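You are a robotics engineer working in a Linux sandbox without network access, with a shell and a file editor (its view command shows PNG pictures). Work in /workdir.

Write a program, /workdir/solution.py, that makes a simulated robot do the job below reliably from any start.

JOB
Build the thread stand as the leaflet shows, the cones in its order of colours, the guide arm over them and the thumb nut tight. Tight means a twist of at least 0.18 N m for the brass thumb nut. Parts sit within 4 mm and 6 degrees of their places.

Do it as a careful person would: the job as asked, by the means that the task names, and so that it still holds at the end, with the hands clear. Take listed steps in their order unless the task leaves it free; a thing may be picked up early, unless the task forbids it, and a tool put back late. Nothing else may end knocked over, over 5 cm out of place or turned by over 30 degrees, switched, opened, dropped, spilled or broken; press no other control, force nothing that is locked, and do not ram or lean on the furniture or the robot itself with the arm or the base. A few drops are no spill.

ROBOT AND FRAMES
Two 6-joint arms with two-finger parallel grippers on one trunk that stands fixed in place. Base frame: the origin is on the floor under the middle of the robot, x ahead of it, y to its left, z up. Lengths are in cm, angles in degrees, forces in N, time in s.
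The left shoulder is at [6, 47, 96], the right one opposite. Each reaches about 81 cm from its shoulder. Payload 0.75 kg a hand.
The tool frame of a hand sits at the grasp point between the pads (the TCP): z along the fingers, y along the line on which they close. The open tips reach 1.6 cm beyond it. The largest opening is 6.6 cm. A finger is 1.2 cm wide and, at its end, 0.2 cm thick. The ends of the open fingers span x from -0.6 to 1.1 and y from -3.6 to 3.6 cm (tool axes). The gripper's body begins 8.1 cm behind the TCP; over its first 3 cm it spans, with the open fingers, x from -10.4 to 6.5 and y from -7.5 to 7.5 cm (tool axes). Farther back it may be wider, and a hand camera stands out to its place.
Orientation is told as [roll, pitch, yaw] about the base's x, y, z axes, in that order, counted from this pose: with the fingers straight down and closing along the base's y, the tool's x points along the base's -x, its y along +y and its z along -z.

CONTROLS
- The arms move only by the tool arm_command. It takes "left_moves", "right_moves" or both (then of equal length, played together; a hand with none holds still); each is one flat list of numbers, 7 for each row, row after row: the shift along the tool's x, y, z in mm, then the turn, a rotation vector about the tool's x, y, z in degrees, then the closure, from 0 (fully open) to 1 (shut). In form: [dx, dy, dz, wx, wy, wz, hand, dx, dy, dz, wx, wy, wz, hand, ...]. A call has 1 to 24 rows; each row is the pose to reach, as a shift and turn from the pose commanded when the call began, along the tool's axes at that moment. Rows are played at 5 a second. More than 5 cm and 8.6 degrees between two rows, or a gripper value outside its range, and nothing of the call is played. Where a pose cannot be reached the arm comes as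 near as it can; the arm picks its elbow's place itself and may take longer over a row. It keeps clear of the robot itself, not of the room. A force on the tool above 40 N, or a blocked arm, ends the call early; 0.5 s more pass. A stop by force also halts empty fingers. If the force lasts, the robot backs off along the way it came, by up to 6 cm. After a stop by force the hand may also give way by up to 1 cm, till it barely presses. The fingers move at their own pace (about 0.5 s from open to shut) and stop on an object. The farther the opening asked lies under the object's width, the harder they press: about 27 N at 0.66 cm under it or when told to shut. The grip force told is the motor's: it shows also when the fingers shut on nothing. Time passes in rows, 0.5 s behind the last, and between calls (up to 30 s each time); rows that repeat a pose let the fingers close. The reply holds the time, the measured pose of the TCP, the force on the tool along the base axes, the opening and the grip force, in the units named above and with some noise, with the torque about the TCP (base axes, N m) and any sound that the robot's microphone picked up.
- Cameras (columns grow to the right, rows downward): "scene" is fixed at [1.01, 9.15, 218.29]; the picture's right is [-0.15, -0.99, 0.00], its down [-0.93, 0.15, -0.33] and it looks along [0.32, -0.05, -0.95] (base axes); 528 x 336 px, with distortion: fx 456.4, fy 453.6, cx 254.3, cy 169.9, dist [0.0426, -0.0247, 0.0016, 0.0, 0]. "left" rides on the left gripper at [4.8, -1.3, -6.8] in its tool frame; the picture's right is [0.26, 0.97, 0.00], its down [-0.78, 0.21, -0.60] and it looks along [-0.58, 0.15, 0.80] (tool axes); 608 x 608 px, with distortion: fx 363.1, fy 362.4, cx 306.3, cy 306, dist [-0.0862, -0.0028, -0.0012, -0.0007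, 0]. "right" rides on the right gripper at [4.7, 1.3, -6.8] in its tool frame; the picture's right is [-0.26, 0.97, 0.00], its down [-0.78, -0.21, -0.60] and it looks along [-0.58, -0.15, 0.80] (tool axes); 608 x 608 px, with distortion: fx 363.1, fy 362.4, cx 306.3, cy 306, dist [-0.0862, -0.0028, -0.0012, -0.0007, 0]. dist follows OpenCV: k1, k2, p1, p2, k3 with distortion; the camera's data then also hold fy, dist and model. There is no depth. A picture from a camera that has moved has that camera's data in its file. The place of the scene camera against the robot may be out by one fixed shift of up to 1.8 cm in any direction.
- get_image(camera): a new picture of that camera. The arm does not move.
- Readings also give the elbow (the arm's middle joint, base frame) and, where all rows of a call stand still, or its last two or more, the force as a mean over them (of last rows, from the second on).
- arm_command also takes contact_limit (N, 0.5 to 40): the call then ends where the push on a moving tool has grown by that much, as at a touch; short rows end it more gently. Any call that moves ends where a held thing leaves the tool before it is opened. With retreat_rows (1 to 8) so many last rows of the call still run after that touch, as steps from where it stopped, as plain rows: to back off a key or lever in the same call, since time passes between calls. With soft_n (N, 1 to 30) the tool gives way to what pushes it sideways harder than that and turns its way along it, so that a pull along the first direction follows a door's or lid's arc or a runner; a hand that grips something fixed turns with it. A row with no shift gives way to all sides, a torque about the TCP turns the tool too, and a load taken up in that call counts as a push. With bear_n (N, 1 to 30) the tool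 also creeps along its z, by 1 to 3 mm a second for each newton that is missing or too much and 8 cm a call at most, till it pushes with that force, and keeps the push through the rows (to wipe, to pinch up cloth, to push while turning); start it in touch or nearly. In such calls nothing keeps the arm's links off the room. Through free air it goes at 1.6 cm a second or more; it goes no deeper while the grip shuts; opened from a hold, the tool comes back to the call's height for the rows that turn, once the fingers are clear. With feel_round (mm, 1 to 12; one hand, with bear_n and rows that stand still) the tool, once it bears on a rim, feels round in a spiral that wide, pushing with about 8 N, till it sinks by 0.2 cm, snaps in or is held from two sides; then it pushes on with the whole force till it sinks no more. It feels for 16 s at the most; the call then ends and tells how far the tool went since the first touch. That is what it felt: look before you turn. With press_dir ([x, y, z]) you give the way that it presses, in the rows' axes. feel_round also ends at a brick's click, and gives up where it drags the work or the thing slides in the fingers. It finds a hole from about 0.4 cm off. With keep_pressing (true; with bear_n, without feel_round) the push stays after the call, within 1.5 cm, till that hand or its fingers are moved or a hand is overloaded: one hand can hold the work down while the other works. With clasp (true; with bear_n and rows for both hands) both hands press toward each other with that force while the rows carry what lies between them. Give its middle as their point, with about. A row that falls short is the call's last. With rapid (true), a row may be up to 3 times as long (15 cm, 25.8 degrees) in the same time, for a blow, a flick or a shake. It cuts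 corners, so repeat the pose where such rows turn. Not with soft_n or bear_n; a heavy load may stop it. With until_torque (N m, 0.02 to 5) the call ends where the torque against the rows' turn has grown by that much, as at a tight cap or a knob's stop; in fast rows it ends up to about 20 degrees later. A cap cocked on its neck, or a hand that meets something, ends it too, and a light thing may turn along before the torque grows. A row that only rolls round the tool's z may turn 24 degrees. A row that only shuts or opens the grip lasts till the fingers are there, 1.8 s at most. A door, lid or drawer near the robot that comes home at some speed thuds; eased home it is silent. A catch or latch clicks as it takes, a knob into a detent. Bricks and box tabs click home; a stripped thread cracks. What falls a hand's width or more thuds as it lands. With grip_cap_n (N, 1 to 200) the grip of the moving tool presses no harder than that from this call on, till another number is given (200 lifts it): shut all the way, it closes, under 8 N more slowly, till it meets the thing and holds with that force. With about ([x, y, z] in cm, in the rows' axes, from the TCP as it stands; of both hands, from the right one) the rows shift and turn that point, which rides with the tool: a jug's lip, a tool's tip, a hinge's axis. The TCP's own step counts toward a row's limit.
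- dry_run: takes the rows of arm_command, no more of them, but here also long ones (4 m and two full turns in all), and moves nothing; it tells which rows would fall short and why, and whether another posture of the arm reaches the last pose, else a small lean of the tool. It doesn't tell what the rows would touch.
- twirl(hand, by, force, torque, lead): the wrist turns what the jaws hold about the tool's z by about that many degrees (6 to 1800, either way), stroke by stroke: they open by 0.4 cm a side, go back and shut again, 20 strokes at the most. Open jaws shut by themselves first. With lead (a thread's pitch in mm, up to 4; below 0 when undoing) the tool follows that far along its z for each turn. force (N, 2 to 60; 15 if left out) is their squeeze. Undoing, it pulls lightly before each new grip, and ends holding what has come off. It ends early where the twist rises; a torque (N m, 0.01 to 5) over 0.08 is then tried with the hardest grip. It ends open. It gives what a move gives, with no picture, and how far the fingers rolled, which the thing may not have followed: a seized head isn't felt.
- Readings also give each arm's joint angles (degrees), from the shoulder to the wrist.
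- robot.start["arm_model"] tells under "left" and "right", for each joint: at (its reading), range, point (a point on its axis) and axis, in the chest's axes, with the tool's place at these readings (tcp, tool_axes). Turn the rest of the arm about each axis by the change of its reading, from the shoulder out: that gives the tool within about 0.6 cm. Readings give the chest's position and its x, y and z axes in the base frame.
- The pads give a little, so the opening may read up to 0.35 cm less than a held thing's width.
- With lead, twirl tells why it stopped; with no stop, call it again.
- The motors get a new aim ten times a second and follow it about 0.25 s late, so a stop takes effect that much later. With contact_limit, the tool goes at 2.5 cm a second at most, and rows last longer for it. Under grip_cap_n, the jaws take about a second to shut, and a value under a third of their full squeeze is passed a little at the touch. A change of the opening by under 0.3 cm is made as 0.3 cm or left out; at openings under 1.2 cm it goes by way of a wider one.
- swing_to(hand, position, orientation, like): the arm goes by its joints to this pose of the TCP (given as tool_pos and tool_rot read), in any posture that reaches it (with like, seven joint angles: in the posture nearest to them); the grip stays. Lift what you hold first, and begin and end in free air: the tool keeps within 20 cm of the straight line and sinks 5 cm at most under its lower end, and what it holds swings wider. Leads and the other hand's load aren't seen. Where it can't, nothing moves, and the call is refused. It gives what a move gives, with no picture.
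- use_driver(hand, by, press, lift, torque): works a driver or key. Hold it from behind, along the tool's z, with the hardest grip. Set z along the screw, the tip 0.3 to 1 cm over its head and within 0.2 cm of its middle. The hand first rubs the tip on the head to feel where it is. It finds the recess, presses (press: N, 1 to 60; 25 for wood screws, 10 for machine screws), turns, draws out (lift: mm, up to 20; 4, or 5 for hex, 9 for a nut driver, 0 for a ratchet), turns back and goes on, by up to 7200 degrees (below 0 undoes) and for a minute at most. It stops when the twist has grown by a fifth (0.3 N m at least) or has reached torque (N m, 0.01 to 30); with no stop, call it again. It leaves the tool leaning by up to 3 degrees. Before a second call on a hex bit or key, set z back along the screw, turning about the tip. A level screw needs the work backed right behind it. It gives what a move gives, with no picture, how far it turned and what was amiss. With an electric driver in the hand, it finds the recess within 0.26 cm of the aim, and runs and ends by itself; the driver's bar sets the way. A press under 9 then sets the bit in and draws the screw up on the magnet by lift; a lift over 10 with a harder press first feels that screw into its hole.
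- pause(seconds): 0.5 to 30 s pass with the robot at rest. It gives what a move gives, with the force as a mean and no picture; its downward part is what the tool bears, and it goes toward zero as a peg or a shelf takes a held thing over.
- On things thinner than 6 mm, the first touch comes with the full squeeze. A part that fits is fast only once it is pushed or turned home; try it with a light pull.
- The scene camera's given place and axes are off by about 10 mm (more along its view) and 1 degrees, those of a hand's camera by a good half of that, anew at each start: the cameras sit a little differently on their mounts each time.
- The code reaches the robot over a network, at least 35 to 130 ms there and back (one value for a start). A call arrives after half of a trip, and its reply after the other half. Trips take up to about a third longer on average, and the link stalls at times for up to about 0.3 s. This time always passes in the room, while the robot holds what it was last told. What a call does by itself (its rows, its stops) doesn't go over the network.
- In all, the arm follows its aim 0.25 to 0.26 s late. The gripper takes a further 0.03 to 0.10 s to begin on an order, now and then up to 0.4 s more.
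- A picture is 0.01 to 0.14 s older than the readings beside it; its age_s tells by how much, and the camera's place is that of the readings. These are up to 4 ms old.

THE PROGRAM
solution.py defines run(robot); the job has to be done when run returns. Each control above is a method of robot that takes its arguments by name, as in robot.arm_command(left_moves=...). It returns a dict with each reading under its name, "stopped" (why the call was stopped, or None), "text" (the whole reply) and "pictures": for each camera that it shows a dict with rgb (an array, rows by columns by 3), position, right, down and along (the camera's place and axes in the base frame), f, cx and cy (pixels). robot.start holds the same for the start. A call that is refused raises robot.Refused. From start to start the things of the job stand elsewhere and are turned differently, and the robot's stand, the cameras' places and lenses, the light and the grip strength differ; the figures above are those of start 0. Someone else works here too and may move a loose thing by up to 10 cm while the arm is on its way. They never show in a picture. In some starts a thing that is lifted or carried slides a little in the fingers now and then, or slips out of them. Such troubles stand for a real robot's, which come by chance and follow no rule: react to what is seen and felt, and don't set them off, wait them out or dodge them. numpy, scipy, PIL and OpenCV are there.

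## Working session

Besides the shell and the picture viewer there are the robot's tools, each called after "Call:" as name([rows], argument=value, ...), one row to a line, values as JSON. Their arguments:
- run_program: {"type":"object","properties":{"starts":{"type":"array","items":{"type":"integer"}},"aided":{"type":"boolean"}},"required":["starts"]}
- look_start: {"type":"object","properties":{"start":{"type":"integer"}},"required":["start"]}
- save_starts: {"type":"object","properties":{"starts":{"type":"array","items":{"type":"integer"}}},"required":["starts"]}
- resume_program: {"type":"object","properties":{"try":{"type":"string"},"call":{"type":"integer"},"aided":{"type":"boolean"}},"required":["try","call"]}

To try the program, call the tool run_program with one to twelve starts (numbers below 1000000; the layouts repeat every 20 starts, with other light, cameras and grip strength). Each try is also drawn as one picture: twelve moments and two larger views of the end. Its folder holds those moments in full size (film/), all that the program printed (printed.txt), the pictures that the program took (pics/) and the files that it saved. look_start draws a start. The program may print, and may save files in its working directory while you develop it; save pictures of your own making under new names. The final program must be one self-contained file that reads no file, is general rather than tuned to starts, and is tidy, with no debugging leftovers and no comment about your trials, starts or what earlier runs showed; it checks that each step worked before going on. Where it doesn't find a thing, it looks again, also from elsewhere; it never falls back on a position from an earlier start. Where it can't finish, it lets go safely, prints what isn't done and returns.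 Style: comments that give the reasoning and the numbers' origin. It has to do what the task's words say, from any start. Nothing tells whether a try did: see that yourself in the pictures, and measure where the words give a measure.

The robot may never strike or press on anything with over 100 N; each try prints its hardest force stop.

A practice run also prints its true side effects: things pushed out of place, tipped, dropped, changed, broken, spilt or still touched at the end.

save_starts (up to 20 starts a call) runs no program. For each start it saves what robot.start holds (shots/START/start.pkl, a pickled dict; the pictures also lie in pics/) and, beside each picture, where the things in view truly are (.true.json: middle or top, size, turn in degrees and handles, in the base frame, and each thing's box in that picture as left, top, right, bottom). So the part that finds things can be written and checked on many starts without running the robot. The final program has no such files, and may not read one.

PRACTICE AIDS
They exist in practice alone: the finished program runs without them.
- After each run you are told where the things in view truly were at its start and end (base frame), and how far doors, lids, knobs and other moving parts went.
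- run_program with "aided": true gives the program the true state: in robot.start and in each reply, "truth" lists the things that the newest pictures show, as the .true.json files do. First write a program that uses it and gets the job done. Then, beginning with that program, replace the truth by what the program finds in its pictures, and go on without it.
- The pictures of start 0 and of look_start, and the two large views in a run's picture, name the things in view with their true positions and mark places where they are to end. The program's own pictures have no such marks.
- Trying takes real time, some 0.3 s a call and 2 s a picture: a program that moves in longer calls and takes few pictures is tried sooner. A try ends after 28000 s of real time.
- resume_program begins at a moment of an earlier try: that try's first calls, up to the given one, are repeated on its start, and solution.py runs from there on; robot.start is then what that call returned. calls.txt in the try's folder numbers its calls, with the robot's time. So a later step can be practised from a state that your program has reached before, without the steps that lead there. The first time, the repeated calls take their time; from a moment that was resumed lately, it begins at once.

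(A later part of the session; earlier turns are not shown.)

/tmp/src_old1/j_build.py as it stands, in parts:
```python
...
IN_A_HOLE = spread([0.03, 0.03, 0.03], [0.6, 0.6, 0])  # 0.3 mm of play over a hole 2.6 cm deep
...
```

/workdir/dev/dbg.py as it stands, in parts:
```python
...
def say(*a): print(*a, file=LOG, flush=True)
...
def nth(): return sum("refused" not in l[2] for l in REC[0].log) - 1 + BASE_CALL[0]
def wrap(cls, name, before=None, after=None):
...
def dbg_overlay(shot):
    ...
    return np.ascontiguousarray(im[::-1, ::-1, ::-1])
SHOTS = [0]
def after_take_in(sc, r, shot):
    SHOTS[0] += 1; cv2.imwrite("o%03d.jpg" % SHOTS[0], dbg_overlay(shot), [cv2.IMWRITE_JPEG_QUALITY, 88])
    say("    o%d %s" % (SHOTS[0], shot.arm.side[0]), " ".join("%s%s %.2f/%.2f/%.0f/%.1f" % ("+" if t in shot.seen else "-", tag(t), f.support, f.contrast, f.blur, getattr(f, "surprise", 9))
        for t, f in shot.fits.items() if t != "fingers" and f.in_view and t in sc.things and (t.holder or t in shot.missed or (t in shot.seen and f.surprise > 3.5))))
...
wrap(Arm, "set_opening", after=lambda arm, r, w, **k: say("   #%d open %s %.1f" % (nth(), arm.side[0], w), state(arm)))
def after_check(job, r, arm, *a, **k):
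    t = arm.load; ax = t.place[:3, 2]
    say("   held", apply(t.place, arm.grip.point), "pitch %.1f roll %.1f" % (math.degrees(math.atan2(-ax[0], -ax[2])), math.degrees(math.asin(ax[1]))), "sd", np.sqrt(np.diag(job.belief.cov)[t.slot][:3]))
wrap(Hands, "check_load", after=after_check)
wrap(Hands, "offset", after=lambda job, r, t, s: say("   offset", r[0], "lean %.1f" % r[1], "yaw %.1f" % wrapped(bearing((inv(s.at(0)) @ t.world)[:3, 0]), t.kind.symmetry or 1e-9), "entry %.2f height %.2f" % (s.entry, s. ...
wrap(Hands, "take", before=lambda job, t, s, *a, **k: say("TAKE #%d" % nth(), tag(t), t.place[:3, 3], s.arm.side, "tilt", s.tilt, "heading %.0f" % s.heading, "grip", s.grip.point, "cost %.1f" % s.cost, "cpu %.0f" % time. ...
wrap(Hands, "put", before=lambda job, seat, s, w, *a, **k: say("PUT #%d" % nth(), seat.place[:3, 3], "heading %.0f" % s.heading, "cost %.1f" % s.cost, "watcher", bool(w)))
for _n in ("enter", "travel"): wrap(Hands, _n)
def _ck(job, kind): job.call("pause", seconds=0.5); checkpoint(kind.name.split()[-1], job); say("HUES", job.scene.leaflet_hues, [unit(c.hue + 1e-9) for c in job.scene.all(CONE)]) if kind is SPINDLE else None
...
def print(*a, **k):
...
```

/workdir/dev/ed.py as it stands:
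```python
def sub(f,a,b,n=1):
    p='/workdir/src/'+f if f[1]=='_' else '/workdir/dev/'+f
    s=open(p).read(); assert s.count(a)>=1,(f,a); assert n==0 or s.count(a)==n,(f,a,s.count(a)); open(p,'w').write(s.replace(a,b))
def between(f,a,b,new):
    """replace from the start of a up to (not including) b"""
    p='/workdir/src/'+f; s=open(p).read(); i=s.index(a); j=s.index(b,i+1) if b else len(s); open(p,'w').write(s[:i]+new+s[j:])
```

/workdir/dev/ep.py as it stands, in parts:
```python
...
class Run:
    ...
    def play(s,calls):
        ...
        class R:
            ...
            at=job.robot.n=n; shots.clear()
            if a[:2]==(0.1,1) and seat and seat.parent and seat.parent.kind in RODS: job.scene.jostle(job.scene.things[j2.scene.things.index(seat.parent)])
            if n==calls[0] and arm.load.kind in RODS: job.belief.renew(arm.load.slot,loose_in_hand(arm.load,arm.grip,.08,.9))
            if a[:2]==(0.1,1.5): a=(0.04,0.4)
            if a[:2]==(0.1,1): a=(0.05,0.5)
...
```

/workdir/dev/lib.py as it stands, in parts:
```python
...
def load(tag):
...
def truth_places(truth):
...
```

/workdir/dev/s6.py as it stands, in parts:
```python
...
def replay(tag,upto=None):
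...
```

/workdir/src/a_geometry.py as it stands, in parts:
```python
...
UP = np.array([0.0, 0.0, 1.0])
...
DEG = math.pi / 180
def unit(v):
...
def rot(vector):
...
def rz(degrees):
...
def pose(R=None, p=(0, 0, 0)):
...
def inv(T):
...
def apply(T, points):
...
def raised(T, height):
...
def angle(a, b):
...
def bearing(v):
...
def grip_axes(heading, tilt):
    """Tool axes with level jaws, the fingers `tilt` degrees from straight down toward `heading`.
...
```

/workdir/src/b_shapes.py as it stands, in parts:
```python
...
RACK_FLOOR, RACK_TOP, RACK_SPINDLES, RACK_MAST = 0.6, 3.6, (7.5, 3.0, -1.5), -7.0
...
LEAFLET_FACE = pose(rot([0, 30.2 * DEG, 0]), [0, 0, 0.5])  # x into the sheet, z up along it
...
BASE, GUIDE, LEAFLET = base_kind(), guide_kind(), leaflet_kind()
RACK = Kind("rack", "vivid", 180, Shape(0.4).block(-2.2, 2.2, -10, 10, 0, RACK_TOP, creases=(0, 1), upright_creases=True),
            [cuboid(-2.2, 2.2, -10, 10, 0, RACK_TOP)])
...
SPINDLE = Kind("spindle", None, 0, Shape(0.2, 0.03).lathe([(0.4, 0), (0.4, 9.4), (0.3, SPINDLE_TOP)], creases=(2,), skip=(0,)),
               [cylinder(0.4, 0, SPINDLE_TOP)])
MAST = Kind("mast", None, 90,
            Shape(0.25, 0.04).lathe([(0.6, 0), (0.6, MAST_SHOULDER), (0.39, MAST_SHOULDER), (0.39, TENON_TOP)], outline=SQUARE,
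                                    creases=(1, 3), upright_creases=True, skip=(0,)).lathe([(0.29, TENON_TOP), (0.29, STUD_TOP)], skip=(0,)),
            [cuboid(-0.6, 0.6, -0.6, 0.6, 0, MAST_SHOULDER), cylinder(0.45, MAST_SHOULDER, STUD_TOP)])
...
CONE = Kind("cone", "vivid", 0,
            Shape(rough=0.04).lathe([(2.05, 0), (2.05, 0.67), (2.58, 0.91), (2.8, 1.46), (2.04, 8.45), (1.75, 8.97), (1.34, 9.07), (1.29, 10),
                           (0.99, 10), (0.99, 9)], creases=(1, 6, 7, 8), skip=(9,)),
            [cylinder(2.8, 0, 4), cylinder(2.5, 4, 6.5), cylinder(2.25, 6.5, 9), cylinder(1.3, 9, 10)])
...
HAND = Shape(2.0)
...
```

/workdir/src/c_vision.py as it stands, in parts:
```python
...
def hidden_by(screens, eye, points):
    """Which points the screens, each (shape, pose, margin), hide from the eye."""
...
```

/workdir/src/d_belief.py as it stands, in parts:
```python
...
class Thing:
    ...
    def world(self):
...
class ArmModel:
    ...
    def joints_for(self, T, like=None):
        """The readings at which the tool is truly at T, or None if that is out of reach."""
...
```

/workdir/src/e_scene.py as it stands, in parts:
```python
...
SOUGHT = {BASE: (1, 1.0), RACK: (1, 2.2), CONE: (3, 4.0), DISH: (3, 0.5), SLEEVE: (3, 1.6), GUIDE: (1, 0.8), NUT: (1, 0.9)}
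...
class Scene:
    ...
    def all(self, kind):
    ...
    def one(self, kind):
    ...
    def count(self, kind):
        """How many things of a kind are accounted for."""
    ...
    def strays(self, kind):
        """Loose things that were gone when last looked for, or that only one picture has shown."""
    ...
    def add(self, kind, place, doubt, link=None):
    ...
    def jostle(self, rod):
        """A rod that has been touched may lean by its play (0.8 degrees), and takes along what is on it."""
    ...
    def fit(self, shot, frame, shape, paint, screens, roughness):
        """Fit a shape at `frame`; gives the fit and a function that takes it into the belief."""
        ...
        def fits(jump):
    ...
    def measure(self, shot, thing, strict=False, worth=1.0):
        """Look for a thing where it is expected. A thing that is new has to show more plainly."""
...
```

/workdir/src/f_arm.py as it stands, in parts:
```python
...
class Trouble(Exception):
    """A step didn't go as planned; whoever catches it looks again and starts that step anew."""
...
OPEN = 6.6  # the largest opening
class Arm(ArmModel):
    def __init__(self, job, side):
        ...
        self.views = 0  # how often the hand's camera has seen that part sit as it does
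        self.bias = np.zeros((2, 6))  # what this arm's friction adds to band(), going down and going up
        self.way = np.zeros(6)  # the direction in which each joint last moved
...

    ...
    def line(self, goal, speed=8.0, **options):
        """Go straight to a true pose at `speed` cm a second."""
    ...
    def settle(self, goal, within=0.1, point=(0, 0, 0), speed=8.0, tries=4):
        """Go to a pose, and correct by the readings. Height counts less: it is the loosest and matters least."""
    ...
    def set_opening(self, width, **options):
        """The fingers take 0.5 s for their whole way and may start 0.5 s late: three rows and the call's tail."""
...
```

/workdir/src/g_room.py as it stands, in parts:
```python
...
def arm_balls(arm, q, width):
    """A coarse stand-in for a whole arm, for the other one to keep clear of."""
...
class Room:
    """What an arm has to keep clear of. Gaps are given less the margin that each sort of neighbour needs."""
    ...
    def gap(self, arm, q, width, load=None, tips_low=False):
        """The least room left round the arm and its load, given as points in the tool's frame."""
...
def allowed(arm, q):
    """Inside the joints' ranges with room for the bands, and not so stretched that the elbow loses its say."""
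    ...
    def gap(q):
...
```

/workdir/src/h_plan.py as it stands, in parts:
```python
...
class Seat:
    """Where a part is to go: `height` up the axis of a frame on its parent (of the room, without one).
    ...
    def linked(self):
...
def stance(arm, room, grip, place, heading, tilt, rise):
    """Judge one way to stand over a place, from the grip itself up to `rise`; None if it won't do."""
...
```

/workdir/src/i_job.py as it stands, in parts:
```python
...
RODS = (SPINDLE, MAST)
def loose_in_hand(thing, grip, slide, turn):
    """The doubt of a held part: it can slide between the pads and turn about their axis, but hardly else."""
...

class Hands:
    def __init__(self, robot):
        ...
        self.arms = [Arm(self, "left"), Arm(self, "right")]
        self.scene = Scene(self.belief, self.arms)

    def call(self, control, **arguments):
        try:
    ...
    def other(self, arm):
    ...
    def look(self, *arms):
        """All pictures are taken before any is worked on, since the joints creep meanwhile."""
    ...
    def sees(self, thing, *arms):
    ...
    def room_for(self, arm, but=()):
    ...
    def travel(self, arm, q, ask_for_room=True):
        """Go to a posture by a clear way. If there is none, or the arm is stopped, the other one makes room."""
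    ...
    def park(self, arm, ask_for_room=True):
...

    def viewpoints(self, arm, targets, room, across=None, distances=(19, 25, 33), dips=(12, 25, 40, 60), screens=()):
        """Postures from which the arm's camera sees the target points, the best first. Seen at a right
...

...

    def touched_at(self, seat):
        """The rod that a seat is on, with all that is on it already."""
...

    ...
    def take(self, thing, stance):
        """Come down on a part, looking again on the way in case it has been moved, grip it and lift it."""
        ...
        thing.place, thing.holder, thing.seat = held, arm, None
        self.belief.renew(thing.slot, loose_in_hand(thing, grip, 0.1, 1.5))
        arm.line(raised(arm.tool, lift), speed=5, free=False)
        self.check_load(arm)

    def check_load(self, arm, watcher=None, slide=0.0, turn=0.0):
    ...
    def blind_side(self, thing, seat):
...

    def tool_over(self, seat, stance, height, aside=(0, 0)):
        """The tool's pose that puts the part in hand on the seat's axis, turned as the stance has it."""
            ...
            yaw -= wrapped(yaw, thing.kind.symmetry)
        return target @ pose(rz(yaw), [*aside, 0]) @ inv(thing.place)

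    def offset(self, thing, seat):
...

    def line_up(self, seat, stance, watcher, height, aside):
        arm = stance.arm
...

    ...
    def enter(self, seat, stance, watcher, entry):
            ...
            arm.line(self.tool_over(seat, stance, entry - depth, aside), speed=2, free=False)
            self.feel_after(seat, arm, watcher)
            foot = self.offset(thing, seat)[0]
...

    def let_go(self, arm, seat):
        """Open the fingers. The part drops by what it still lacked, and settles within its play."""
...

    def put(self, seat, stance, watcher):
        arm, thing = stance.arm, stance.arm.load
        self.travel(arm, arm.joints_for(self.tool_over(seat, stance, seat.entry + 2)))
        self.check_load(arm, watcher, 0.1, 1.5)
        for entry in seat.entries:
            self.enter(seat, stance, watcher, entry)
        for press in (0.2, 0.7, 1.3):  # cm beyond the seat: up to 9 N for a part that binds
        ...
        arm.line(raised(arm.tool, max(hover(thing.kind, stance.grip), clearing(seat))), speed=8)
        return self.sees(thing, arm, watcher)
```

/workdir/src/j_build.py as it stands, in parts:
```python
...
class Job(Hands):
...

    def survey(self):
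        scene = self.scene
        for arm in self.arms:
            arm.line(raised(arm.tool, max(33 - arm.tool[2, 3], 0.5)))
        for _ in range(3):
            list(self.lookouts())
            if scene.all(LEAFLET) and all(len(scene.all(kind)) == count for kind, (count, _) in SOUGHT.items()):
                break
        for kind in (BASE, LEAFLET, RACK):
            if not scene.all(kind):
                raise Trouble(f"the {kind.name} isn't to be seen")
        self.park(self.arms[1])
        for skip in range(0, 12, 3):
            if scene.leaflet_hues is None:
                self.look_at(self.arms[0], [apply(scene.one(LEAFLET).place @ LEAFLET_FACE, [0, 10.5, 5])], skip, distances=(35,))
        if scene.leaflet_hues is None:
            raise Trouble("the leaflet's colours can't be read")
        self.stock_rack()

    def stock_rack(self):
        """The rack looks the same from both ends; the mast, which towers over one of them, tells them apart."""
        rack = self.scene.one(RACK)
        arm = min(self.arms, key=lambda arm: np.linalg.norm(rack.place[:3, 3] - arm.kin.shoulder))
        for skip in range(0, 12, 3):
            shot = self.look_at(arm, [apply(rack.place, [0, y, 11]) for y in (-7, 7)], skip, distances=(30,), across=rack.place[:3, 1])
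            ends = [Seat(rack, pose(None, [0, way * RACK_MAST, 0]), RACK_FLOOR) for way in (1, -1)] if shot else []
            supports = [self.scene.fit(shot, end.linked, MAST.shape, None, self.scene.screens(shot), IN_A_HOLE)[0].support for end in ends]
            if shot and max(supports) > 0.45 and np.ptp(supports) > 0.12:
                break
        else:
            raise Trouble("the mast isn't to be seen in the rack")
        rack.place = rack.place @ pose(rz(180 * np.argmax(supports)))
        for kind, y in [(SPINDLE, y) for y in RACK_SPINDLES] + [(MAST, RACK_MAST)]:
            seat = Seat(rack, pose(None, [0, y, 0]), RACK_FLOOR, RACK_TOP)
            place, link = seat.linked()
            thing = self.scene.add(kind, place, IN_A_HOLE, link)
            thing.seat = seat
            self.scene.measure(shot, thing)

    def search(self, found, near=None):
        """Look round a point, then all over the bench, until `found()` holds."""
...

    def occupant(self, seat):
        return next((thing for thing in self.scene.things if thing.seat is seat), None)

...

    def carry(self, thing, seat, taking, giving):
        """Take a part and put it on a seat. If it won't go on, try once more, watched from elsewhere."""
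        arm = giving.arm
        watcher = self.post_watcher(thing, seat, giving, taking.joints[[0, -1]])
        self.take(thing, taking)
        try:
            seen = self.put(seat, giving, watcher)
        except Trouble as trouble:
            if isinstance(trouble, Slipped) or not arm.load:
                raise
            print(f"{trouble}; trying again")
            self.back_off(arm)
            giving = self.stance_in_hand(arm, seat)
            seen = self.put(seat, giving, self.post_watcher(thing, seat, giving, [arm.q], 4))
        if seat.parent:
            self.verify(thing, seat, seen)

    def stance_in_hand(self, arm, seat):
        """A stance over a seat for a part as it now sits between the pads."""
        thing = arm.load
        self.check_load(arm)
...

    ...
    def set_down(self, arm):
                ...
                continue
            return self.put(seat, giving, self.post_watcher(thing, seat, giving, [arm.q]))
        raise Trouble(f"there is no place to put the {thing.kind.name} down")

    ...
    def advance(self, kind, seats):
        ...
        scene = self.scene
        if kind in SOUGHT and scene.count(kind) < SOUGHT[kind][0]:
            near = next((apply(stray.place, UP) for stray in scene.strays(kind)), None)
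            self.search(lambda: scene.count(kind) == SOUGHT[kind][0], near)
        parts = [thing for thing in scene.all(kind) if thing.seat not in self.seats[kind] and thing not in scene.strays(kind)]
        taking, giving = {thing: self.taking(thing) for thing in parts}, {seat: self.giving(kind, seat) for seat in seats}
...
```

```bash
cd /workdir/dev; python - <<'E'
from ed import *
sub('i_job.py','''        self.scene = Scene(self.belief, self.arms)
''','''        self.scene = Scene(self.belief, self.arms)
        self.watcher = None  # the idle arm, while its camera is on the seat that the other one serves
''')
between('i_job.py','    def viewpoints(','    def touched_at','''    def viewpoints(self, arm, targets, room, screens, across=None, distances=(19, 25, 33), dips=(12, 25, 40, 60), anew=False):
        """Postures from which the arm's camera sees the target points, the best first. Seen at a right angle
        to the level direction `across`, they show just what another camera can't tell: the depth."""
        middle, found = np.mean(targets, 0), []
        radial = bearing(middle - arm.kin.shoulder)
        for heading, dip, distance in itertools.product(radial + np.arange(-90, 91, 15), dips, distances):
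            # The camera looks 36 degrees above the fingers; the targets go 10 degrees below its axis,
            # where the fingers hide nothing.
            R = grip_axes(heading, 90 - dip - 36 + 10)
            ray = rz(bearing(R @ arm.seat[:3, 2])) @ rot([0, dip * DEG, 0])[:, 0]
            eye = middle - distance * ray
            q = arm.joints_for(pose(R, eye - R @ arm.seat[:3, 3]))
            if allowed(arm, q):
                cost = distance / 15 + abs(dip - 25) / 50 + abs(heading - radial) / 200
                if across is not None:
                    cost += 1.2 / max(abs(math.sin((bearing(ray) - bearing(across)) * DEG)), 0.2)
                if anew:
                    cost += sum(2 for before in arm.eyes[-4:] if angle(middle - before, ray) < 20)
                found.append((cost + 6 * hidden_by(screens, eye, np.array(targets)).mean(), q))
        found.sort(key=lambda option: option[0])
        return (q for _, q in found if room.gap(arm, q, OPEN) > 2)

    def take_up(self, arm, viewpoints):
        """Go to the first of the viewpoints that can be reached."""
        for q in itertools.islice(viewpoints, 5):
            try:
                self.travel(arm, q)
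            except Slipped:
                raise
            except Trouble:
                continue
            arm.set_opening(OPEN)
            arm.eyes.append(apply(arm.tool, arm.seat[:3, 3]))
            return True
        return False

    def look_at(self, arm, targets, **options):
        screens = [(thing.kind.shape, thing.world, 0.2) for thing in self.scene.things
                   if np.linalg.norm(thing.world[:2, 3] - np.mean(targets, 0)[:2]) > 1.5]
        if self.take_up(arm, self.viewpoints(arm, targets, self.room_for(arm), screens, **options)):
            return self.look(arm)[0]
        return None

    def post_watcher(self, thing, seat, giving, postures, across=None):
        """Put the idle arm where it sees the part meet its seat from the side, clear of the other's postures.
        With `across`, it goes to a new place, from where that direction shows."""
        arm, watcher = giving.arm, self.other(giving.arm)
        room = Room(self.scene, (), np.vstack([arm_balls(arm, q, 4.0) for q in [*postures, *giving.joints[[0, -1]]]]))
        tool = giving.grip.tool(seat.at(seat.entry), giving.heading, giving.tilt)
        targets = [seat.at(seat.entry + h)[:3, 3] for h in (-1.5, 0, 0.8, thing.kind.height / 4)]
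        screens = [(HAND, tool, 0.5)] + [(other.kind.shape, other.world, 0.2) for other in self.scene.things
                                         if other not in (thing, seat.parent, *self.touched_at(seat))]
        anew, across = across is not None, rz(giving.heading)[:, 0] if across is None else across
        if seat.parent and self.take_up(watcher, self.viewpoints(watcher, targets, room, screens, across, anew=anew)):
            self.watcher = watcher
        else:
            self.watcher = None
            self.park(watcher)

''')
sub('i_job.py','''loose_in_hand(thing, grip, 0.1, 1.5))''','''loose_in_hand(thing, grip, 0.1, 0.9 if kind in RODS else 1.5))
        arm.views = 0''')
sub('i_job.py','''        return target @ pose(rz(yaw), [*aside, 0]) @ inv(thing.place)''','''        return pose(None, aside) @ target @ pose(rz(yaw)) @ inv(thing.place)''')
sub('i_job.py','height, aside=(0, 0)):','height, aside=(0, 0, 0)):')
between('i_job.py','    def line_up(','    def let_go','''    def line_up(self, seat, stance, height, aside):
        arm, foot = stance.arm, stance.arm.load.place[:3, 3]
        for _ in range(4):
            arm.settle(self.tool_over(seat, stance, height, aside), aim_within(arm.load), foot, speed=4, tries=3)
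            self.check_load(arm, self.watcher)
            miss = arm.miss(self.tool_over(seat, stance, height, aside), foot)
            if np.linalg.norm(miss[:2]) < aim_within(arm.load) and np.linalg.norm(miss[3:5]) < 1.2 * DEG:
                return

    def watch_anew(self, seat, stance):
        """Move the watcher to where it shows what the pictures so far have told least."""
        arm = stance.arm
        self.post_watcher(arm.load, seat, stance, [arm.q], self.blind_side(arm.load, seat))
        self.check_load(arm, self.watcher)

    def feel_after(self, seat, arm):
        if self.touched_at(seat):
            self.scene.jostle(seat.parent)
        self.check_load(arm, self.watcher, 0.05, 0.5)

    def enter(self, seat, stance, entry):
        """Thread the part onto its seat. The arm gives about 1 cm for 7 N, so a miss only presses lightly.
        After two misses the aim goes round the place that the cameras tell, in case they are a little out."""
        arm, thing = stance.arm, stance.arm.load
        depth, enough = min(0.9, entry - seat.height + 0.3), min(0.45, 0.6 * (entry - seat.height))
        for misses, turn in enumerate((0, 0, 0, 180, 90, 270)):
            if misses == 1 or (misses == 0 and np.linalg.norm(self.blind_side(thing, seat)) > 1.2 * aim_within(thing)):
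                self.watch_anew(seat, stance)
            aside = rz(turn) @ unit(self.blind_side(thing, seat)) * 1.6 * aim_within(thing) * (misses > 1)
            self.line_up(seat, stance, entry + 0.45, aside)
            for deeper in (0, 0.4):
                arm.line(self.tool_over(seat, stance, entry - depth - deeper, aside), speed=2, free=False)
                self.feel_after(seat, arm)
                foot = self.offset(thing, seat)[0]
                if foot[2] < entry - enough and np.linalg.norm(foot[:2]) < max(0.4, 3 * aim_within(thing)):
                    return
                if not entry - 0.5 < foot[2] < entry - 0.15:
                    break
            arm.line(raised(arm.tool, entry + 1.0 - foot[2]), speed=3, free=False)
        raise Trouble(f"the {thing.kind.name} won't go onto its seat")

''')
sub('i_job.py','''class Hands:''','''def aim_within(thing):
    """A cone's bore is wide; the chamfers that lead the other parts are 0.1 cm."""
    return 0.25 if thing.kind is CONE else 0.08


class Hands:''')
sub('i_job.py','def put(self, seat, stance, watcher):','def put(self, seat, stance):')
sub('i_job.py','self.check_load(arm, watcher, 0.1, 1.5)','self.check_load(arm, self.watcher, 0.04, 0.4)')
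sub('i_job.py','self.enter(seat, stance, watcher, entry)','self.enter(seat, stance, entry)')
sub('i_job.py','self.feel_after(seat, arm, watcher)','self.feel_after(seat, arm)')
sub('i_job.py','self.sees(thing, arm, watcher)','self.sees(thing, arm, self.watcher)')
sub('f_arm.py','''        self.bias = np''','''        self.eyes = []  # the places to which its camera has been sent
        self.bias = np''')
between('j_build.py','    def survey(','    def occupant','''    def survey(self):
        scene = self.scene
        for arm in self.arms:
            arm.line(raised(arm.tool, max(33 - arm.tool[2, 3], 0.5)))
        list(self.lookouts())
        for kind in (BASE, RACK):
            if not self.find(kind):
                raise Trouble(f"the {kind.name} isn't to be seen")
        if not self.search(lambda: scene.all(LEAFLET), apply(scene.one(BASE).place, [15, 0, 10])):
            raise Trouble("the leaflet isn't to be seen")
        for kind in SOUGHT:
            self.find(kind)
        self.park(self.arms[1])
        for _ in range(4):
            if scene.leaflet_hues is None:
                self.look_at(self.arms[0], [apply(scene.one(LEAFLET).place @ LEAFLET_FACE, [0, 10.5, 5])], distances=(35,), anew=True)
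        if scene.leaflet_hues is None:
            raise Trouble("the leaflet's colours can't be read")
        self.stock_rack()

    def stock_rack(self):
        """The rack looks the same from both ends; the mast, which towers over one of them, tells them apart."""
        rack = self.scene.one(RACK)
        arm = min(self.arms, key=lambda arm: np.linalg.norm(rack.place[:3, 3] - arm.kin.shoulder))
        for _ in range(4):
            shot = self.look_at(arm, [apply(rack.place, [0, y, 11]) for y in (-7, 7)], distances=(30,), across=rack.place[:3, 1], anew=True)
            ends = [Seat(rack, pose(None, [0, way * RACK_MAST, 0]), RACK_FLOOR) for way in (1, -1)] if shot else []
            supports = [self.scene.fit(shot, end.linked, MAST.shape, None, self.scene.screens(shot), IN_A_HOLE)[0].support for end in ends]
            if shot and max(supports) > 0.45 and np.ptp(supports) > 0.12:
                break
        else:
            raise Trouble("the mast isn't to be seen in the rack")
        rack.place = rack.place @ pose(rz(180 * np.argmax(supports)))
        for kind, y in [(SPINDLE, y) for y in RACK_SPINDLES] + [(MAST, RACK_MAST)]:
            seat = Seat(rack, pose(None, [0, y, 0]), RACK_FLOOR, RACK_TOP)
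            place, link = seat.linked()
            thing = self.scene.add(kind, place, IN_A_HOLE, link)
            thing.seat = seat
            self.scene.measure(shot, thing)

    def search(self, found, near=None):
        """Look round a point, then all over the bench, until `found()` holds."""
        for arm in 2 * sorted(self.arms, key=lambda arm: np.linalg.norm(near - arm.kin.shoulder)) if near is not None else ():
            if not found():
                self.look_at(arm, [near], distances=(25, 33), dips=(40, 60), anew=True)
        lookouts = self.lookouts()
        while not found() and next(lookouts, None):
            pass
        return found()

    def find(self, kind):
        """See to it that all things of a kind are accounted for."""
        near = next((apply(stray.place, UP) for stray in self.scene.strays(kind)), None)
        return self.search(lambda: self.scene.count(kind) == SOUGHT[kind][0], near)

''')
between('j_build.py','    def carry(','    def stance_in_hand','''    def carry(self, thing, seat, taking, giving):
        """Take a part and put it on a seat. If it won't go on, back off and come anew, watched from elsewhere."""
        arm = giving.arm
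        self.post_watcher(thing, seat, giving, taking.joints[[0, -1]])
        self.take(thing, taking)
        for last in (False, False, True):
            try:
                seen = self.put(seat, giving)
                break
            except Trouble as trouble:
                if last or isinstance(trouble, Slipped) or not arm.load:
                    raise
                print(f"{trouble}; trying again")
            self.back_off(arm)
            giving = self.stance_in_hand(arm, seat)
            self.post_watcher(thing, seat, giving, [arm.q], rz(giving.heading)[:, 0])
        if seat.parent:
            self.verify(thing, seat, seen)

''')
sub('j_build.py','''        self.check_load(arm)
        tilt =''','''        self.check_load(arm, None, 0.1, 1.5)
        tilt =''')
sub('j_build.py','''            return self.put(seat, giving, self.post_watcher(thing, seat, giving, [arm.q]))''','''            self.post_watcher(thing, seat, giving, [arm.q])
            return self.put(seat, giving)''')
sub('j_build.py','''        if kind in SOUGHT and scene.count(kind) < SOUGHT[kind][0]:
            near = next((apply(stray.place, UP) for stray in scene.strays(kind)), None)
            self.search(lambda: scene.count(kind) == SOUGHT[kind][0], near)
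''','''        if kind in SOUGHT:
            self.find(kind)
''')
sub('dbg.py','''before=lambda job, seat, s, w, *a, **k: say("PUT''','''before=lambda job, seat, s, *a, **k: say("PUT''')
sub('dbg.py','"watcher", bool(w))','"watcher", bool(job.watcher))')
sub('dbg.py','''def after_check(job, r, arm, *a, **k):
    t = arm.load; ax = t.place[:3, 2]
    say("   held",''','''def after_check(job, r, arm, *a, **k):
    t = arm.load; ax = t.place[:3, 2]
    for sh, n in LAST[-2:]:
        if t in sh.fits: cv2.imwrite("o%03d.jpg" % n, dbg_overlay(sh), [cv2.IMWRITE_JPEG_QUALITY, 88])
    say("   held #%d" % nth(), " ".join("o%d%s%s%.2f/%.0f/%.1f" % (n, sh.arm.side[0], "+" if t in sh.seen else "-", sh.fits[t].support, getattr(sh.fits[t], "blur", 0), sh.fits[t].surprise) for sh, n in LAST[-2:] if t in sh.fits),''')
sub('dbg.py','''    SHOTS[0] += 1; cv2''','''    LAST[:] = LAST[-1:] + [(shot, SHOTS[0] + 1)]
    SHOTS[0] += 1; cv2''')
sub('dbg.py','SHOTS = [0]','SHOTS, LAST = [0], []')
sub('dbg.py','''    say("    o%d %s" %''','''    if not shot.arm.load and not any(a.load for a in sc.arms) or shot.missed: say("    o%d %s" %''')
sub('dbg.py','''for _n in ("enter"''','''wrap(Scene, "has_jumped", after=lambda sc, r, shots, t, j: r and say("JUMP #%d" % nth(), tag(t)))
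wrap(Hands, "watch_anew", before=lambda job, seat, s: say("ANEW #%d" % nth(), job.blind_side(s.arm.load, seat)), after=lambda job, r, seat, s: say("   now", job.blind_side(s.arm.load, seat), bool(job.watcher)))
wrap(Hands, "line_up", before=lambda job, seat, s, h, aside: say("  LINEUP #%d" % nth(), aside))
for _n in ("enter"''')
sub('ep.py',"            if n==calls[0] and arm.load.kind in RODS: job","            if '016' in s.dir and n==calls[0] and arm.load.kind in RODS: job")
sub('ep.py',"            if a[:2]==(0.1,1) and seat","            if a[:2] in ((0.1,1),(0.05,0.5)) and seat")
sub('ep.py',"if a[:2]==(0.1,1.5): a=","if '016' in s.dir and a[:2]==(0.1,1.5): a=")
E
grep -n "skip" ../src/[ij]*.py; ./mk.sh m0; export OMP_NUM_THREADS=1 OPENBLAS_NUM_THREADS=1; cat > smoke.py <<'E'
from s6 import *
for tag in sys.argv[1:]:
    t=time.time(); log=load(tag)
    for sc,shot in replay(tag,32): pass
    tp=truth_places(log[0][2]['truth']); B=[p for k,p in tp if k is BASE][0]; G=B@inv(sc.one(BASE).place); out=[]
    for th in sc.things:
        e=min(np.linalg.norm((G@th.place)[:3,3]-p[:3,3]) for k,p in tp if k is th.kind); out.append('%s%d/%d:%.2f'%(th.kind.name[:2],th.sightings,th.misses,e))
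    print(tag,'%.0fs'%(time.time()-t),sc.leaflet_hues is not None,' '.join(out),flush=True)
E
python smoke.py 016_start48 016_start41 016_start44 006_start23 > /tmp/a.txt 2>&1 & python smoke.py 006_start26 006_start32 006_start33 006_start35 006_start37; wait; cat /tmp/a.txt
```

```text
006_start26 17s False ba8/0:0.00 co6/0:0.08 di7/0:0.06 di6/0:0.05 sl5/0:0.05 sl5/0:0.08 le7/0:0.10 ra5/0:0.05 co6/0:0.06 di6/0:0.05 co4/0:0.06 sl1/0:0.11 th3/0:0.05
006_start32 16s True ba8/0:0.00 co6/0:0.06 co6/0:0.02 di7/0:0.07 di6/0:0.08 di7/0:0.06 sl5/0:0.06 sl5/0:0.08 le7/0:0.01 sl5/0:0.10 co4/0:0.04 th6/0:0.03 ra4/0:0.05 gu2/0:0.07
006_start33 14s True ba8/0:0.00 le8/0:0.01 co4/0:0.07 co6/0:0.05 di7/0:0.04 di6/0:0.03 di5/0:0.05 sl4/0:0.04 th4/0:0.06 sl4/0:0.10 sl5/0:0.06 co4/0:0.04 ra4/0:0.04 gu3/0:0.05
006_start35 16s True ba6/0:0.00 le6/0:0.01 co6/0:0.09 co6/0:0.02 di6/0:0.05 di6/0:0.05 di6/0:0.04 sl5/0:0.08 sl6/0:0.02 co5/0:0.04 ra3/0:0.03 sl4/0:0.05 gu3/0:0.01 th3/0:0.03
006_start37 16s True ba8/0:0.00 co6/0:0.02 co6/0:0.08 co6/0:0.05 di4/0:0.07 di6/0:0.03 sl4/0:0.04 sl4/0:0.04 sl3/0:0.03 le7/0:0.07 di5/0:0.03 ra4/0:0.03 gu2/0:0.04 th2/0:0.03
016_start48 20s True ba13/0:0.00 le10/0:0.92 co8/0:0.04 co6/0:0.04 di6/0:0.04 di9/0:0.06 di9/0:0.06 sl5/0:0.05 sl6/0:0.04 sl6/0:0.06 th4/0:0.04 co6/0:0.10 ra8/0:0.03 gu7/0:0.04
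016_start41 17s True ba13/0:0.00 le13/0:0.02 co8/0:0.02 co7/0:0.05 di9/0:0.03 di6/0:0.02 di10/0:0.04 sl7/0:0.04 sl6/0:0.03 sl4/0:0.02 th4/0:0.06 co7/0:0.04 ra8/0:0.03 gu8/0:0.02
016_start44 18s True ba13/0:0.00 co5/0:0.05 di9/0:0.03 di4/0:0.01 di9/0:0.07 sl6/0:0.03 sl5/0:0.05 sl4/0:0.04 th4/0:0.04 le12/0:0.02 co6/0:0.03 co6/0:0.05 ra8/0:0.03 gu8/0:0.02
006_start23 17s True ba7/0:0.00 co6/0:0.04 co6/0:0.05 di6/0:0.04 di6/0:0.07 di7/0:0.04 sl7/0:0.02 sl4/0:0.03 th6/0:0.03 le7/0:0.08 ra5/0:0.05 co5/0:0.09 sl5/0:0.06
```

Call:
run_program(starts=[41,44,48,42,47,50,51,53], aided=true)

```text
start 41: the program ran to its end; ended at 2190 s after 1209 calls; force stops 0; side effects: none; picture: runs/017_start41/film.png
truly, at the start (base frame, cm): spindle middle [50.0, -25.0, 79.3], turned -90.0 degrees; cone dish middle [30.1, 15.9, 74.8], turned -172.0 degrees; tapered sleeve middle [27.2, 24.7, 75.6], turned -106.0 degrees; overlock cone middle [41.7, 26.7, 79.0], turned -18.0 degrees; spindle middle [50.0, -29.5, 79.3], turned -90.0 degrees; cone dish middle [39.1, 14.1, 74.8], turned -161.0 degrees; tapered sleeve middle [29.7, 4.7, 75.6], turned -28.0 degrees; overlock cone middle [62.7, 27.4, 79.0], turned 112.0 degrees; spindle middle [50.0, -34.0, 79.3], turned -90.0 degrees; cone dish middle [37.5, -0.3, 74.8], turned -108.0 degrees; tapered sleeve middle [46.8, 13.4, 75.6], turned -64.0 degrees; overlock cone middle [33.7, 24.3, 79.0], turned -96.0 degrees; square mast middle [50.0, -39.5, 85.6], turned -90.0 degrees; thread guide arm middle [40.5, -32.5, 74.9], turned -102.0 degrees; brass thumb nut middle [33.4, -10.1, 74.7], turned 110.0 degrees; thread stand leaflet middle [64.5, -7.1, 87.3], turned -89.0 degrees
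truly, at the end (base frame, cm): cone dish middle [44.6, -5.1, 78.0], turned 163.0 degrees; overlock cone middle [44.5, 4.5, 82.5], turned -40.0 degrees; cone dish middle [44.5, 4.5, 78.0], turned -163.0 degrees; overlock cone middle [44.5, -5.1, 82.5], turned 77.0 degrees; cone dish middle [44.6, -14.5, 78.0], turned -73.0 degrees; overlock cone middle [44.6, -14.5, 82.5], turned -140.0 degrees; square mast middle [50.5, -5.0, 86.0], turned -92.0 degrees; thread guide arm middle [47.7, -4.9, 94.9], turned -92.0 degrees; brass thumb nut middle [50.4, -5.0, 96.5], turned -20.0 degrees
#765 the fingers shut to 0.0 cm on the thumb nut
#1007 the thumb nut hasn't come down tight on the guide arm
#1121 the right arm was stopped: stopped in row 20 (right hand): the held thing left the tool; the commanded pose is now the measured one
#1188 the thumb nut holds a twist of 0.22 N m
#1195 the thread stand is built

start 44: the program did not end by itself; ended at 55 s after 27 calls; force stops 0; side effects: none; picture: runs/017_start44/film.png
truly, at the start (base frame, cm): spindle middle [50.0, -20.0, 79.3], turned -90.0 degrees; cone dish middle [32.0, 10.9, 74.8], turned -96.0 degrees; tapered sleeve middle [33.2, -11.3, 75.6], turned -33.0 degrees; overlock cone middle [44.3, 31.0, 79.0], turned -143.0 degrees; spindle middle [50.0, -24.5, 79.3], turned -90.0 degrees; cone dish middle [40.3, 16.5, 74.8], turned 1.0 degrees; tapered sleeve middle [30.0, -0.2, 75.6], turned 149.0 degrees; overlock cone middle [52.6, 31.7, 79.0], turned -88.0 degrees; spindle middle [50.0, -29.0, 79.3], turned -90.0 degrees; cone dish middle [48.5, 18.7, 74.8], turned -11.0 degrees; tapered sleeve middle [27.1, -17.0, 75.6], turned -10.0 degrees; overlock cone middle [30.3,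 20.4, 79.0], turned -62.0 degrees; square mast middle [50.0, -34.5, 85.6], turned -90.0 degrees; thread guide arm middle [38.1, -28.3, 74.9], turned -97.0 degrees; brass thumb nut middle [31.4, -5.4, 74.7], turned -179.0 degrees; thread stand leaflet middle [64.7, 4.0, 87.3], turned -90.0 degrees
truly, at the end (base frame, cm): spindle middle [50.0, -20.0, 79.3], turned -90.0 degrees; cone dish middle [32.0, 10.9, 74.8], turned -96.0 degrees; tapered sleeve middle [33.2, -11.3, 75.6], turned -33.0 degrees; overlock cone middle [44.3, 31.0, 79.0], turned -143.0 degrees; spindle middle [50.0, -24.5, 79.3], turned -90.0 degrees; cone dish middle [40.3, 16.5, 74.8], turned 1.0 degrees; tapered sleeve middle [30.0, -0.2, 75.6], turned 149.0 degrees; overlock cone middle [52.6, 31.7, 79.0], turned -88.0 degrees; spindle middle [50.0, -29.0, 79.3], turned -90.0 degrees; cone dish middle [48.5, 18.7, 74.8], turned -11.0 degrees; tapered sleeve middle [27.1, -17.0, 75.6], turned -10.0 degrees; overlock cone middle [30.3, 20.4, 79.0], turned -62.0 degrees; square mast middle [50.0, -34.5, 85.6], turned -90.0 degrees; thread guide arm middle [38.1, -28.3, 74.9], turned -97.0 degrees; brass thumb nut middle [31.4, -5.4, 74.7], turned -179.0 degrees; thread stand leaflet middle [64.7, 4.0, 87.3], turned -90.0 degrees
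truly, parts that move: light switch rocker turns from -7 (shut) to 7 (open) degrees: 7 at the start, 7 to 7 on the way, 7 at the end

start 48: the program ran to its end; ended at 1622 s after 860 calls; force stops 0; side effects: none; picture: runs/017_start48/film.png
truly, at the start (base frame, cm): spindle middle [50.0, -20.0, 79.3], turned -90.0 degrees; cone dish middle [31.7, 20.3, 74.8], turned 81.0 degrees; tapered sleeve middle [33.1, 8.8, 75.6], turned 61.0 degrees; overlock cone middle [43.2, 29.7, 79.0], turned -90.0 degrees; spindle middle [50.0, -24.5, 79.3], turned -90.0 degrees; cone dish middle [42.0, 20.9, 74.8], turned -9.0 degrees; tapered sleeve middle [33.8, -19.1, 75.6], turned 34.0 degrees; overlock cone middle [62.0, 30.2, 79.0], turned -85.0 degrees; spindle middle [50.0, -29.0, 79.3], turned -90.0 degrees; cone dish middle [50.1, 20.6, 74.8], turned -87.0 degrees; tapered sleeve middle [28.5, -5.3, 75.6], turned -94.0 degrees; overlock cone middle [34.8, 33.9, 79.0], turned -137.0 degrees; square mast middle [50.0, -34.5, 85.6], turned -90.0 degrees; thread guide arm middle [34.6, -32.8, 74.9], turned 145.0 degrees; brass thumb nut middle [34.2, -5.9, 74.7], turned -89.0 degrees; thread stand leaflet middle [64.7, 4.0, 87.3], turned -90.0 degrees
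truly, at the end (base frame, cm): cone dish middle [44.5, 0.0, 78.0], turned 64.0 degrees; overlock cone middle [44.4, 9.7, 82.5], turned -110.0 degrees; cone dish middle [44.6, -9.5, 78.0], turned -78.0 degrees; overlock cone middle [44.7, 0.0, 82.5], turned -44.0 degrees; cone dish middle [44.6, 9.5, 78.0], turned -106.0 degrees; overlock cone middle [44.7, -9.5, 82.5], turned 167.0 degrees; square mast middle [50.5, 0.0, 86.0], turned -2.0 degrees; thread guide arm middle [47.8, 0.2, 94.9], turned -94.0 degrees; brass thumb nut middle [50.5, 0.0, 96.5], turned -80.0 degrees
truly, parts that move: light switch rocker turns from -7 (shut) to 7 (open) degrees: 7 at the start, 7 to 7 on the way, 7 at the end
#836 the thumb nut holds a twist of 0.23 N m
#844 the thread stand is built

start 42: the program ran to its end; ended at 909 s after 716 calls; force stops 0; side effects: none; picture: runs/017_start42/film.png
truly, at the start (base frame, cm): spindle middle [55.0, -25.0, 79.3], turned -90.0 degrees; cone dish middle [35.6, 16.0, 74.8], turned -105.0 degrees; tapered sleeve middle [37.7, 8.3, 75.6], turned 40.0 degrees; overlock cone middle [51.6, 27.2, 79.0], turned -91.0 degrees; spindle middle [55.0, -29.5, 79.3], turned -90.0 degrees; cone dish middle [45.8, 11.8, 74.8], turned 36.0 degrees; tapered sleeve middle [42.7, -2.4, 75.6], turned -169.0 degrees; overlock cone middle [65.9, 26.5, 79.0], turned -68.0 degrees; spindle middle [55.0, -34.0, 79.3], turned -90.0 degrees; cone dish middle [55.1, 14.7, 74.8], turned -84.0 degrees; tapered sleeve middle [35.4, -19.3, 75.6], turned -134.0 degrees; overlock cone middle [42.1, 26.3, 79.0], turned -7.0 degrees; square mast middle [55.0, -39.5, 85.6], turned -90.0 degrees; thread guide arm middle [44.9, -27.7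, 74.9], turned -84.0 degrees; brass thumb nut middle [37.1, 0.1, 74.7], turned -61.0 degrees; thread stand leaflet middle [70.1, -1.2, 87.3], turned -91.0 degrees
truly, at the end (base frame, cm): cone dish middle [49.5, -14.6, 78.0], turned -83.0 degrees; overlock cone middle [49.5, 4.4, 82.5], turned -112.0 degrees; cone dish middle [49.5, -5.0, 78.0], turned 40.0 degrees; overlock cone middle [49.4, -5.1, 82.5], turned -99.0 degrees; cone dish middle [49.6, 4.5, 78.0], turned -96.0 degrees; overlock cone middle [49.4, -14.4, 82.5], turned -33.0 degrees; square mast middle [55.4, -5.0, 86.0], turned -90.0 degrees; thread guide arm middle [52.5, -5.0, 94.8], turned -90.0 degrees; brass thumb nut middle [55.2, -5.0, 97.1], turned -65.0 degrees
truly, parts that move: light switch rocker turns from -7 (shut) to 7 (open) degrees: 7 at the start, 7 to 7 on the way, 7 at the end
#328 the sleeve isn't where it was
#331 the sleeve isn't where it was
#568 the guide arm doesn't go home; trying again
#656 the right arm can't follow the path
#664 the right arm can't follow the path
#673 the right arm can't follow the path
#683 the right arm can't follow the path
#691 the right arm can't follow the path
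#691 giving up: too many tries have failed
#700 not done: the thumb nut isn't tight

start 47: the program ran to its end; ended at 1232 s after 749 calls; force stops 0; side effects: none; picture: runs/017_start47/film.png
truly, at the start (base frame, cm): spindle middle [50.0, -25.0, 79.3], turned -90.0 degrees; cone dish middle [40.7, 25.6, 74.8], turned 0.0 degrees; tapered sleeve middle [33.4, 9.5, 75.6], turned -97.0 degrees; overlock cone middle [65.4, 26.2, 79.0], turned -110.0 degrees; spindle middle [50.0, -29.5, 79.3], turned -90.0 degrees; cone dish middle [42.3, 15.4, 74.8], turned -21.0 degrees; tapered sleeve middle [32.6, -14.4, 75.6], turned 167.0 degrees; overlock cone middle [51.6, 26.8, 79.0], turned -92.0 degrees; spindle middle [50.0, -34.0, 79.3], turned -90.0 degrees; cone dish middle [50.9, 15.5, 74.8], turned -90.0 degrees; tapered sleeve middle [32.5, -5.3, 75.6], turned -111.0 degrees; overlock cone middle [32.1, 20.8, 79.0], turned -104.0 degrees; square mast middle [50.0, -39.5, 85.6], turned -90.0 degrees; thread guide arm middle [39.7, -29.8, 74.9], turned -80.0 degrees; brass thumb nut middle [29.6, -31.4, 74.7], turned -159.0 degrees; thread stand leaflet middle [64.7, -1.0, 87.3], turned -90.0 degrees
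truly, at the end (base frame, cm): cone dish middle [44.6, -14.5, 78.0], turned -60.0 degrees; overlock cone middle [44.5, 4.3, 82.5], turned -126.0 degrees; cone dish middle [44.5, 4.4, 78.0], turned -27.0 degrees; overlock cone middle [44.6, -5.2, 82.5], turned -121.0 degrees; cone dish middle [44.5, -5.1, 78.0], turned -133.0 degrees; overlock cone middle [44.6, -14.5, 82.5], turned -92.0 degrees; square mast middle [50.5, -5.0, 86.0], turned -92.0 degrees; thread guide arm middle [47.8, -4.8, 94.9], turned -93.0 degrees; brass thumb nut middle [50.5, -5.0, 96.5], turned -139.0 degrees
truly, parts that move: light switch rocker turns from -7 (shut) to 7 (open) degrees: 7 at the start, 7 to 7 on the way, 7 at the end
#738 the thumb nut holds a twist of 0.23 N m
#745 the thread stand is built

start 50: the program ran to its end; ended at 1273 s after 871 calls; force stops 0; side effects: none; picture: runs/017_start50/film.png
truly, at the start (base frame, cm): spindle middle [50.0, -20.0, 79.3], turned -90.0 degrees; cone dish middle [33.4, 18.4, 74.8], turned -72.0 degrees; tapered sleeve middle [31.1, 9.4, 75.6], turned -80.0 degrees; overlock cone middle [42.3, 30.3, 79.0], turned -91.0 degrees; spindle middle [50.0, -24.5, 79.3], turned -90.0 degrees; cone dish middle [50.0, 29.0, 74.8], turned -88.0 degrees; tapered sleeve middle [41.1, 19.4, 75.6], turned 50.0 degrees; overlock cone middle [64.3, 31.3, 79.0], turned 112.0 degrees; spindle middle [50.0, -29.0, 79.3], turned -90.0 degrees; cone dish middle [50.0, 20.6, 74.8], turned -93.0 degrees; tapered sleeve middle [34.6, -9.3, 75.6], turned -93.0 degrees; overlock cone middle [33.7, 29.4, 79.0], turned -101.0 degrees; square mast middle [50.0, -34.5, 85.6], turned -90.0 degrees; thread guide arm middle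 [33.3, -28.2, 74.9], turned 70.0 degrees; brass thumb nut middle [59.0, -21.5, 74.7], turned -91.0 degrees; thread stand leaflet middle [64.7, 4.0, 87.3], turned -90.0 degrees
truly, at the end (base frame, cm): cone dish middle [44.6, -0.1, 78.0], turned -75.0 degrees; overlock cone middle [44.3, 9.4, 82.5], turned -111.0 degrees; cone dish middle [44.5, -9.5, 78.0], turned -34.0 degrees; overlock cone middle [44.5, -0.2, 82.5], turned 89.0 degrees; cone dish middle [44.5, 9.4, 78.0], turned -107.0 degrees; overlock cone middle [44.4, -9.7, 82.5], turned -99.0 degrees; square mast middle [50.4, 0.0, 86.0], turned 0.0 degrees; thread guide arm middle [47.5, 0.0, 94.9], turned -92.0 degrees; brass thumb nut middle [50.2, 0.0, 96.5], turned -127.0 degrees
truly, parts that move: light switch rocker turns from -7 (shut) to 7 (open) degrees: 7 at the start, 7 to 7 on the way, 7 at the end
#724 the fingers shut to 0.0 cm on the thumb nut
#854 the thumb nut holds a twist of 0.27 N m
#861 the thread stand is built

start 51: the program ran to its end; ended at 232 s after 126 calls; force stops 0; side effects: none; picture: runs/017_start51/film.png
truly, at the start (base frame, cm): spindle middle [50.0, -25.0, 79.3], turned -90.0 degrees; cone dish middle [31.2, 14.5, 74.8], turned -107.0 degrees; tapered sleeve middle [33.1, 29.8, 75.6], turned 13.0 degrees; overlock cone middle [44.2, 23.6, 79.0], turned 5.0 degrees; spindle middle [50.0, -29.5, 79.3], turned -90.0 degrees; cone dish middle [42.4, 15.1, 74.8], turned 87.0 degrees; tapered sleeve middle [34.7, -6.6, 75.6], turned -177.0 degrees; overlock cone middle [61.7, 25.6, 79.0], turned 166.0 degrees; spindle middle [50.0, -34.0, 79.3], turned -90.0 degrees; cone dish middle [32.5, 1.8, 74.8], turned -34.0 degrees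; tapered sleeve middle [29.0, -20.1, 75.6], turned 19.0 degrees; overlock cone middle [35.3, 23.3, 79.0], turned -83.0 degrees; square mast middle [50.0, -39.5, 85.6], turned -90.0 degrees; thread guide arm middle [40.2, -30.3, 74.9], turned 101.0 degrees; brass thumb nut middle [30.9, -30.2, 74.7], turned 107.0 degrees; thread stand leaflet middle [64.2, -2.5, 87.3], turned -89.0 degrees
truly, at the end (base frame, cm): spindle middle [50.0, -25.0, 79.3], turned -90.0 degrees; cone dish middle [31.2, 14.5, 74.8], turned -107.0 degrees; tapered sleeve middle [33.1, 29.8, 75.6], turned 13.0 degrees; overlock cone middle [44.2, 23.6, 79.0], turned 5.0 degrees; spindle middle [44.5, -14.5, 79.8], turned -73.0 degrees; cone dish middle [42.4, 15.1, 74.8], turned 87.0 degrees; tapered sleeve middle [34.7, -6.6, 75.6], turned -177.0 degrees; overlock cone middle [61.7, 25.6, 79.0], turned 166.0 degrees; spindle middle [44.5, 4.5, 79.8], turned -13.0 degrees; cone dish middle [32.5, 1.8, 74.8], turned -34.0 degrees; tapered sleeve middle [29.0, -20.1, 75.6], turned 19.0 degrees; overlock cone middle [35.3, 23.3, 79.0], turned -83.0 degrees; square mast middle [50.0, -39.5, 85.6], turned -90.0 degrees; thread guide arm middle [40.2, -30.3, 74.9], turned 101.0 degrees; brass thumb nut middle [30.9, -30.2, 74.7], turned 107.0 degrees
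truly, parts that move: light switch rocker turns from -7 (shut) to 7 (open) degrees: 7 at the start, 7 to 7 on the way, 7 at the end
#118 the spindle slipped out of the right hand
#119 no spindle is to be found for the open seats
#119 no spindle is to be found for the open seats
#119 no spindle is to be found for the open seats
#119 no spindle is to be found for the open seats
#119 no spindle is to be found for the open seats
#119 no spindle is to be found for the open seats
#119 no spindle is to be found for the open seats
#119 no spindle is to be found for the open seats
#119 giving up: too many tries have failed
#126 not done: spindle: 2 of 3 in place; dish: 0 of 3 in place; sleeve: 0 of 3 in place; cone: 0 of 3 in place; mast: 0 of 1 in place; guide arm: 0 of 1 in place; thumb nut: 0 of 1 in place; the thumb nut isn't tight

start 53: the program ran to its end; ended at 2782 s after 1920 calls; force stops 0; side effects: stand arm is still touched; picture: runs/017_start53/film.png
truly, at the start (base frame, cm): spindle middle [50.0, -20.0, 79.3], turned -90.0 degrees; cone dish middle [32.3, 18.9, 74.8], turned -110.0 degrees; tapered sleeve middle [33.2, -10.7, 75.6], turned -5.0 degrees; overlock cone middle [45.8, 29.9, 79.0], turned -46.0 degrees; spindle middle [50.0, -24.5, 79.3], turned -90.0 degrees; cone dish middle [42.4, 19.2, 74.8], turned -98.0 degrees; tapered sleeve middle [51.2, -15.7, 75.6], turned -65.0 degrees; overlock cone middle [55.1, 30.9, 79.0], turned -98.0 degrees; spindle middle [50.0, -29.0, 79.3], turned -90.0 degrees; cone dish middle [50.7, 18.9, 74.8], turned -87.0 degrees; tapered sleeve middle [56.6, -23.9, 75.6], turned -29.0 degrees; overlock cone middle [32.6, 29.3, 79.0], turned 144.0 degrees; square mast middle [50.0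, -34.5, 85.6], turned -90.0 degrees; thread guide arm middle [34.6, -27.4, 74.9], turned 72.0 degrees; brass thumb nut middle [31.4, -1.7, 74.7], turned 148.0 degrees; thread stand leaflet middle [64.7, 4.0, 87.3], turned -90.0 degrees
truly, at the end (base frame, cm): cone dish middle [44.5, 9.4, 78.0], turned -108.0 degrees; overlock cone middle [44.6, 9.4, 82.5], turned -67.0 degrees; cone dish middle [44.5, 0.0, 78.0], turned -112.0 degrees; overlock cone middle [44.5, -0.1, 82.5], turned -131.0 degrees; cone dish middle [44.6, -9.5, 78.0], turned -171.0 degrees; overlock cone middle [44.6, -9.5, 82.5], turned 147.0 degrees; square mast middle [50.6, 0.1, 86.0], turned -90.0 degrees; thread guide arm middle [48.0, 0.3, 96.1], turned -90.0 degrees; brass thumb nut middle [31.4, -1.7, 74.7], turned 148.0 degrees; thread stand leaflet middle [64.7, 4.0, 87.3], turned -90.0 degrees
#264 no clear way for the right arm
#684 the mast won't go onto its seat; trying again
#800 the mast won't go onto its seat; trying again
#901 the mast won't go onto its seat
#1056 the mast won't go onto its seat
#1307 the mast won't go onto its seat; trying again
#1312 no clear way for the right arm; trying again
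#1315 no clear way for the right arm
#1569 the mast won't go onto its seat; trying again
#1726 the mast won't go onto its seat; trying again
#1868 the guide arm doesn't go home; trying again
#1869 the right arm can't get the guide arm there as it holds it
#1872 no clear way for the right arm
#1874 no clear way for the right arm
#1876 no clear way for the right arm
#1878 no clear way for the right arm
#1880 no clear way for the right arm
#1882 no clear way for the right arm
#1884 no clear way for the right arm
#1886 no clear way for the right arm
#1886 giving up: too many tries have failed
#1890 no clear way for the right arm
#1892 no clear way for the right arm
#1897 no clear way for the right arm
#1897 not done: guide arm: 0 of 1 in place; thumb nut: 0 of 1 in place; the thumb nut isn't tight
```

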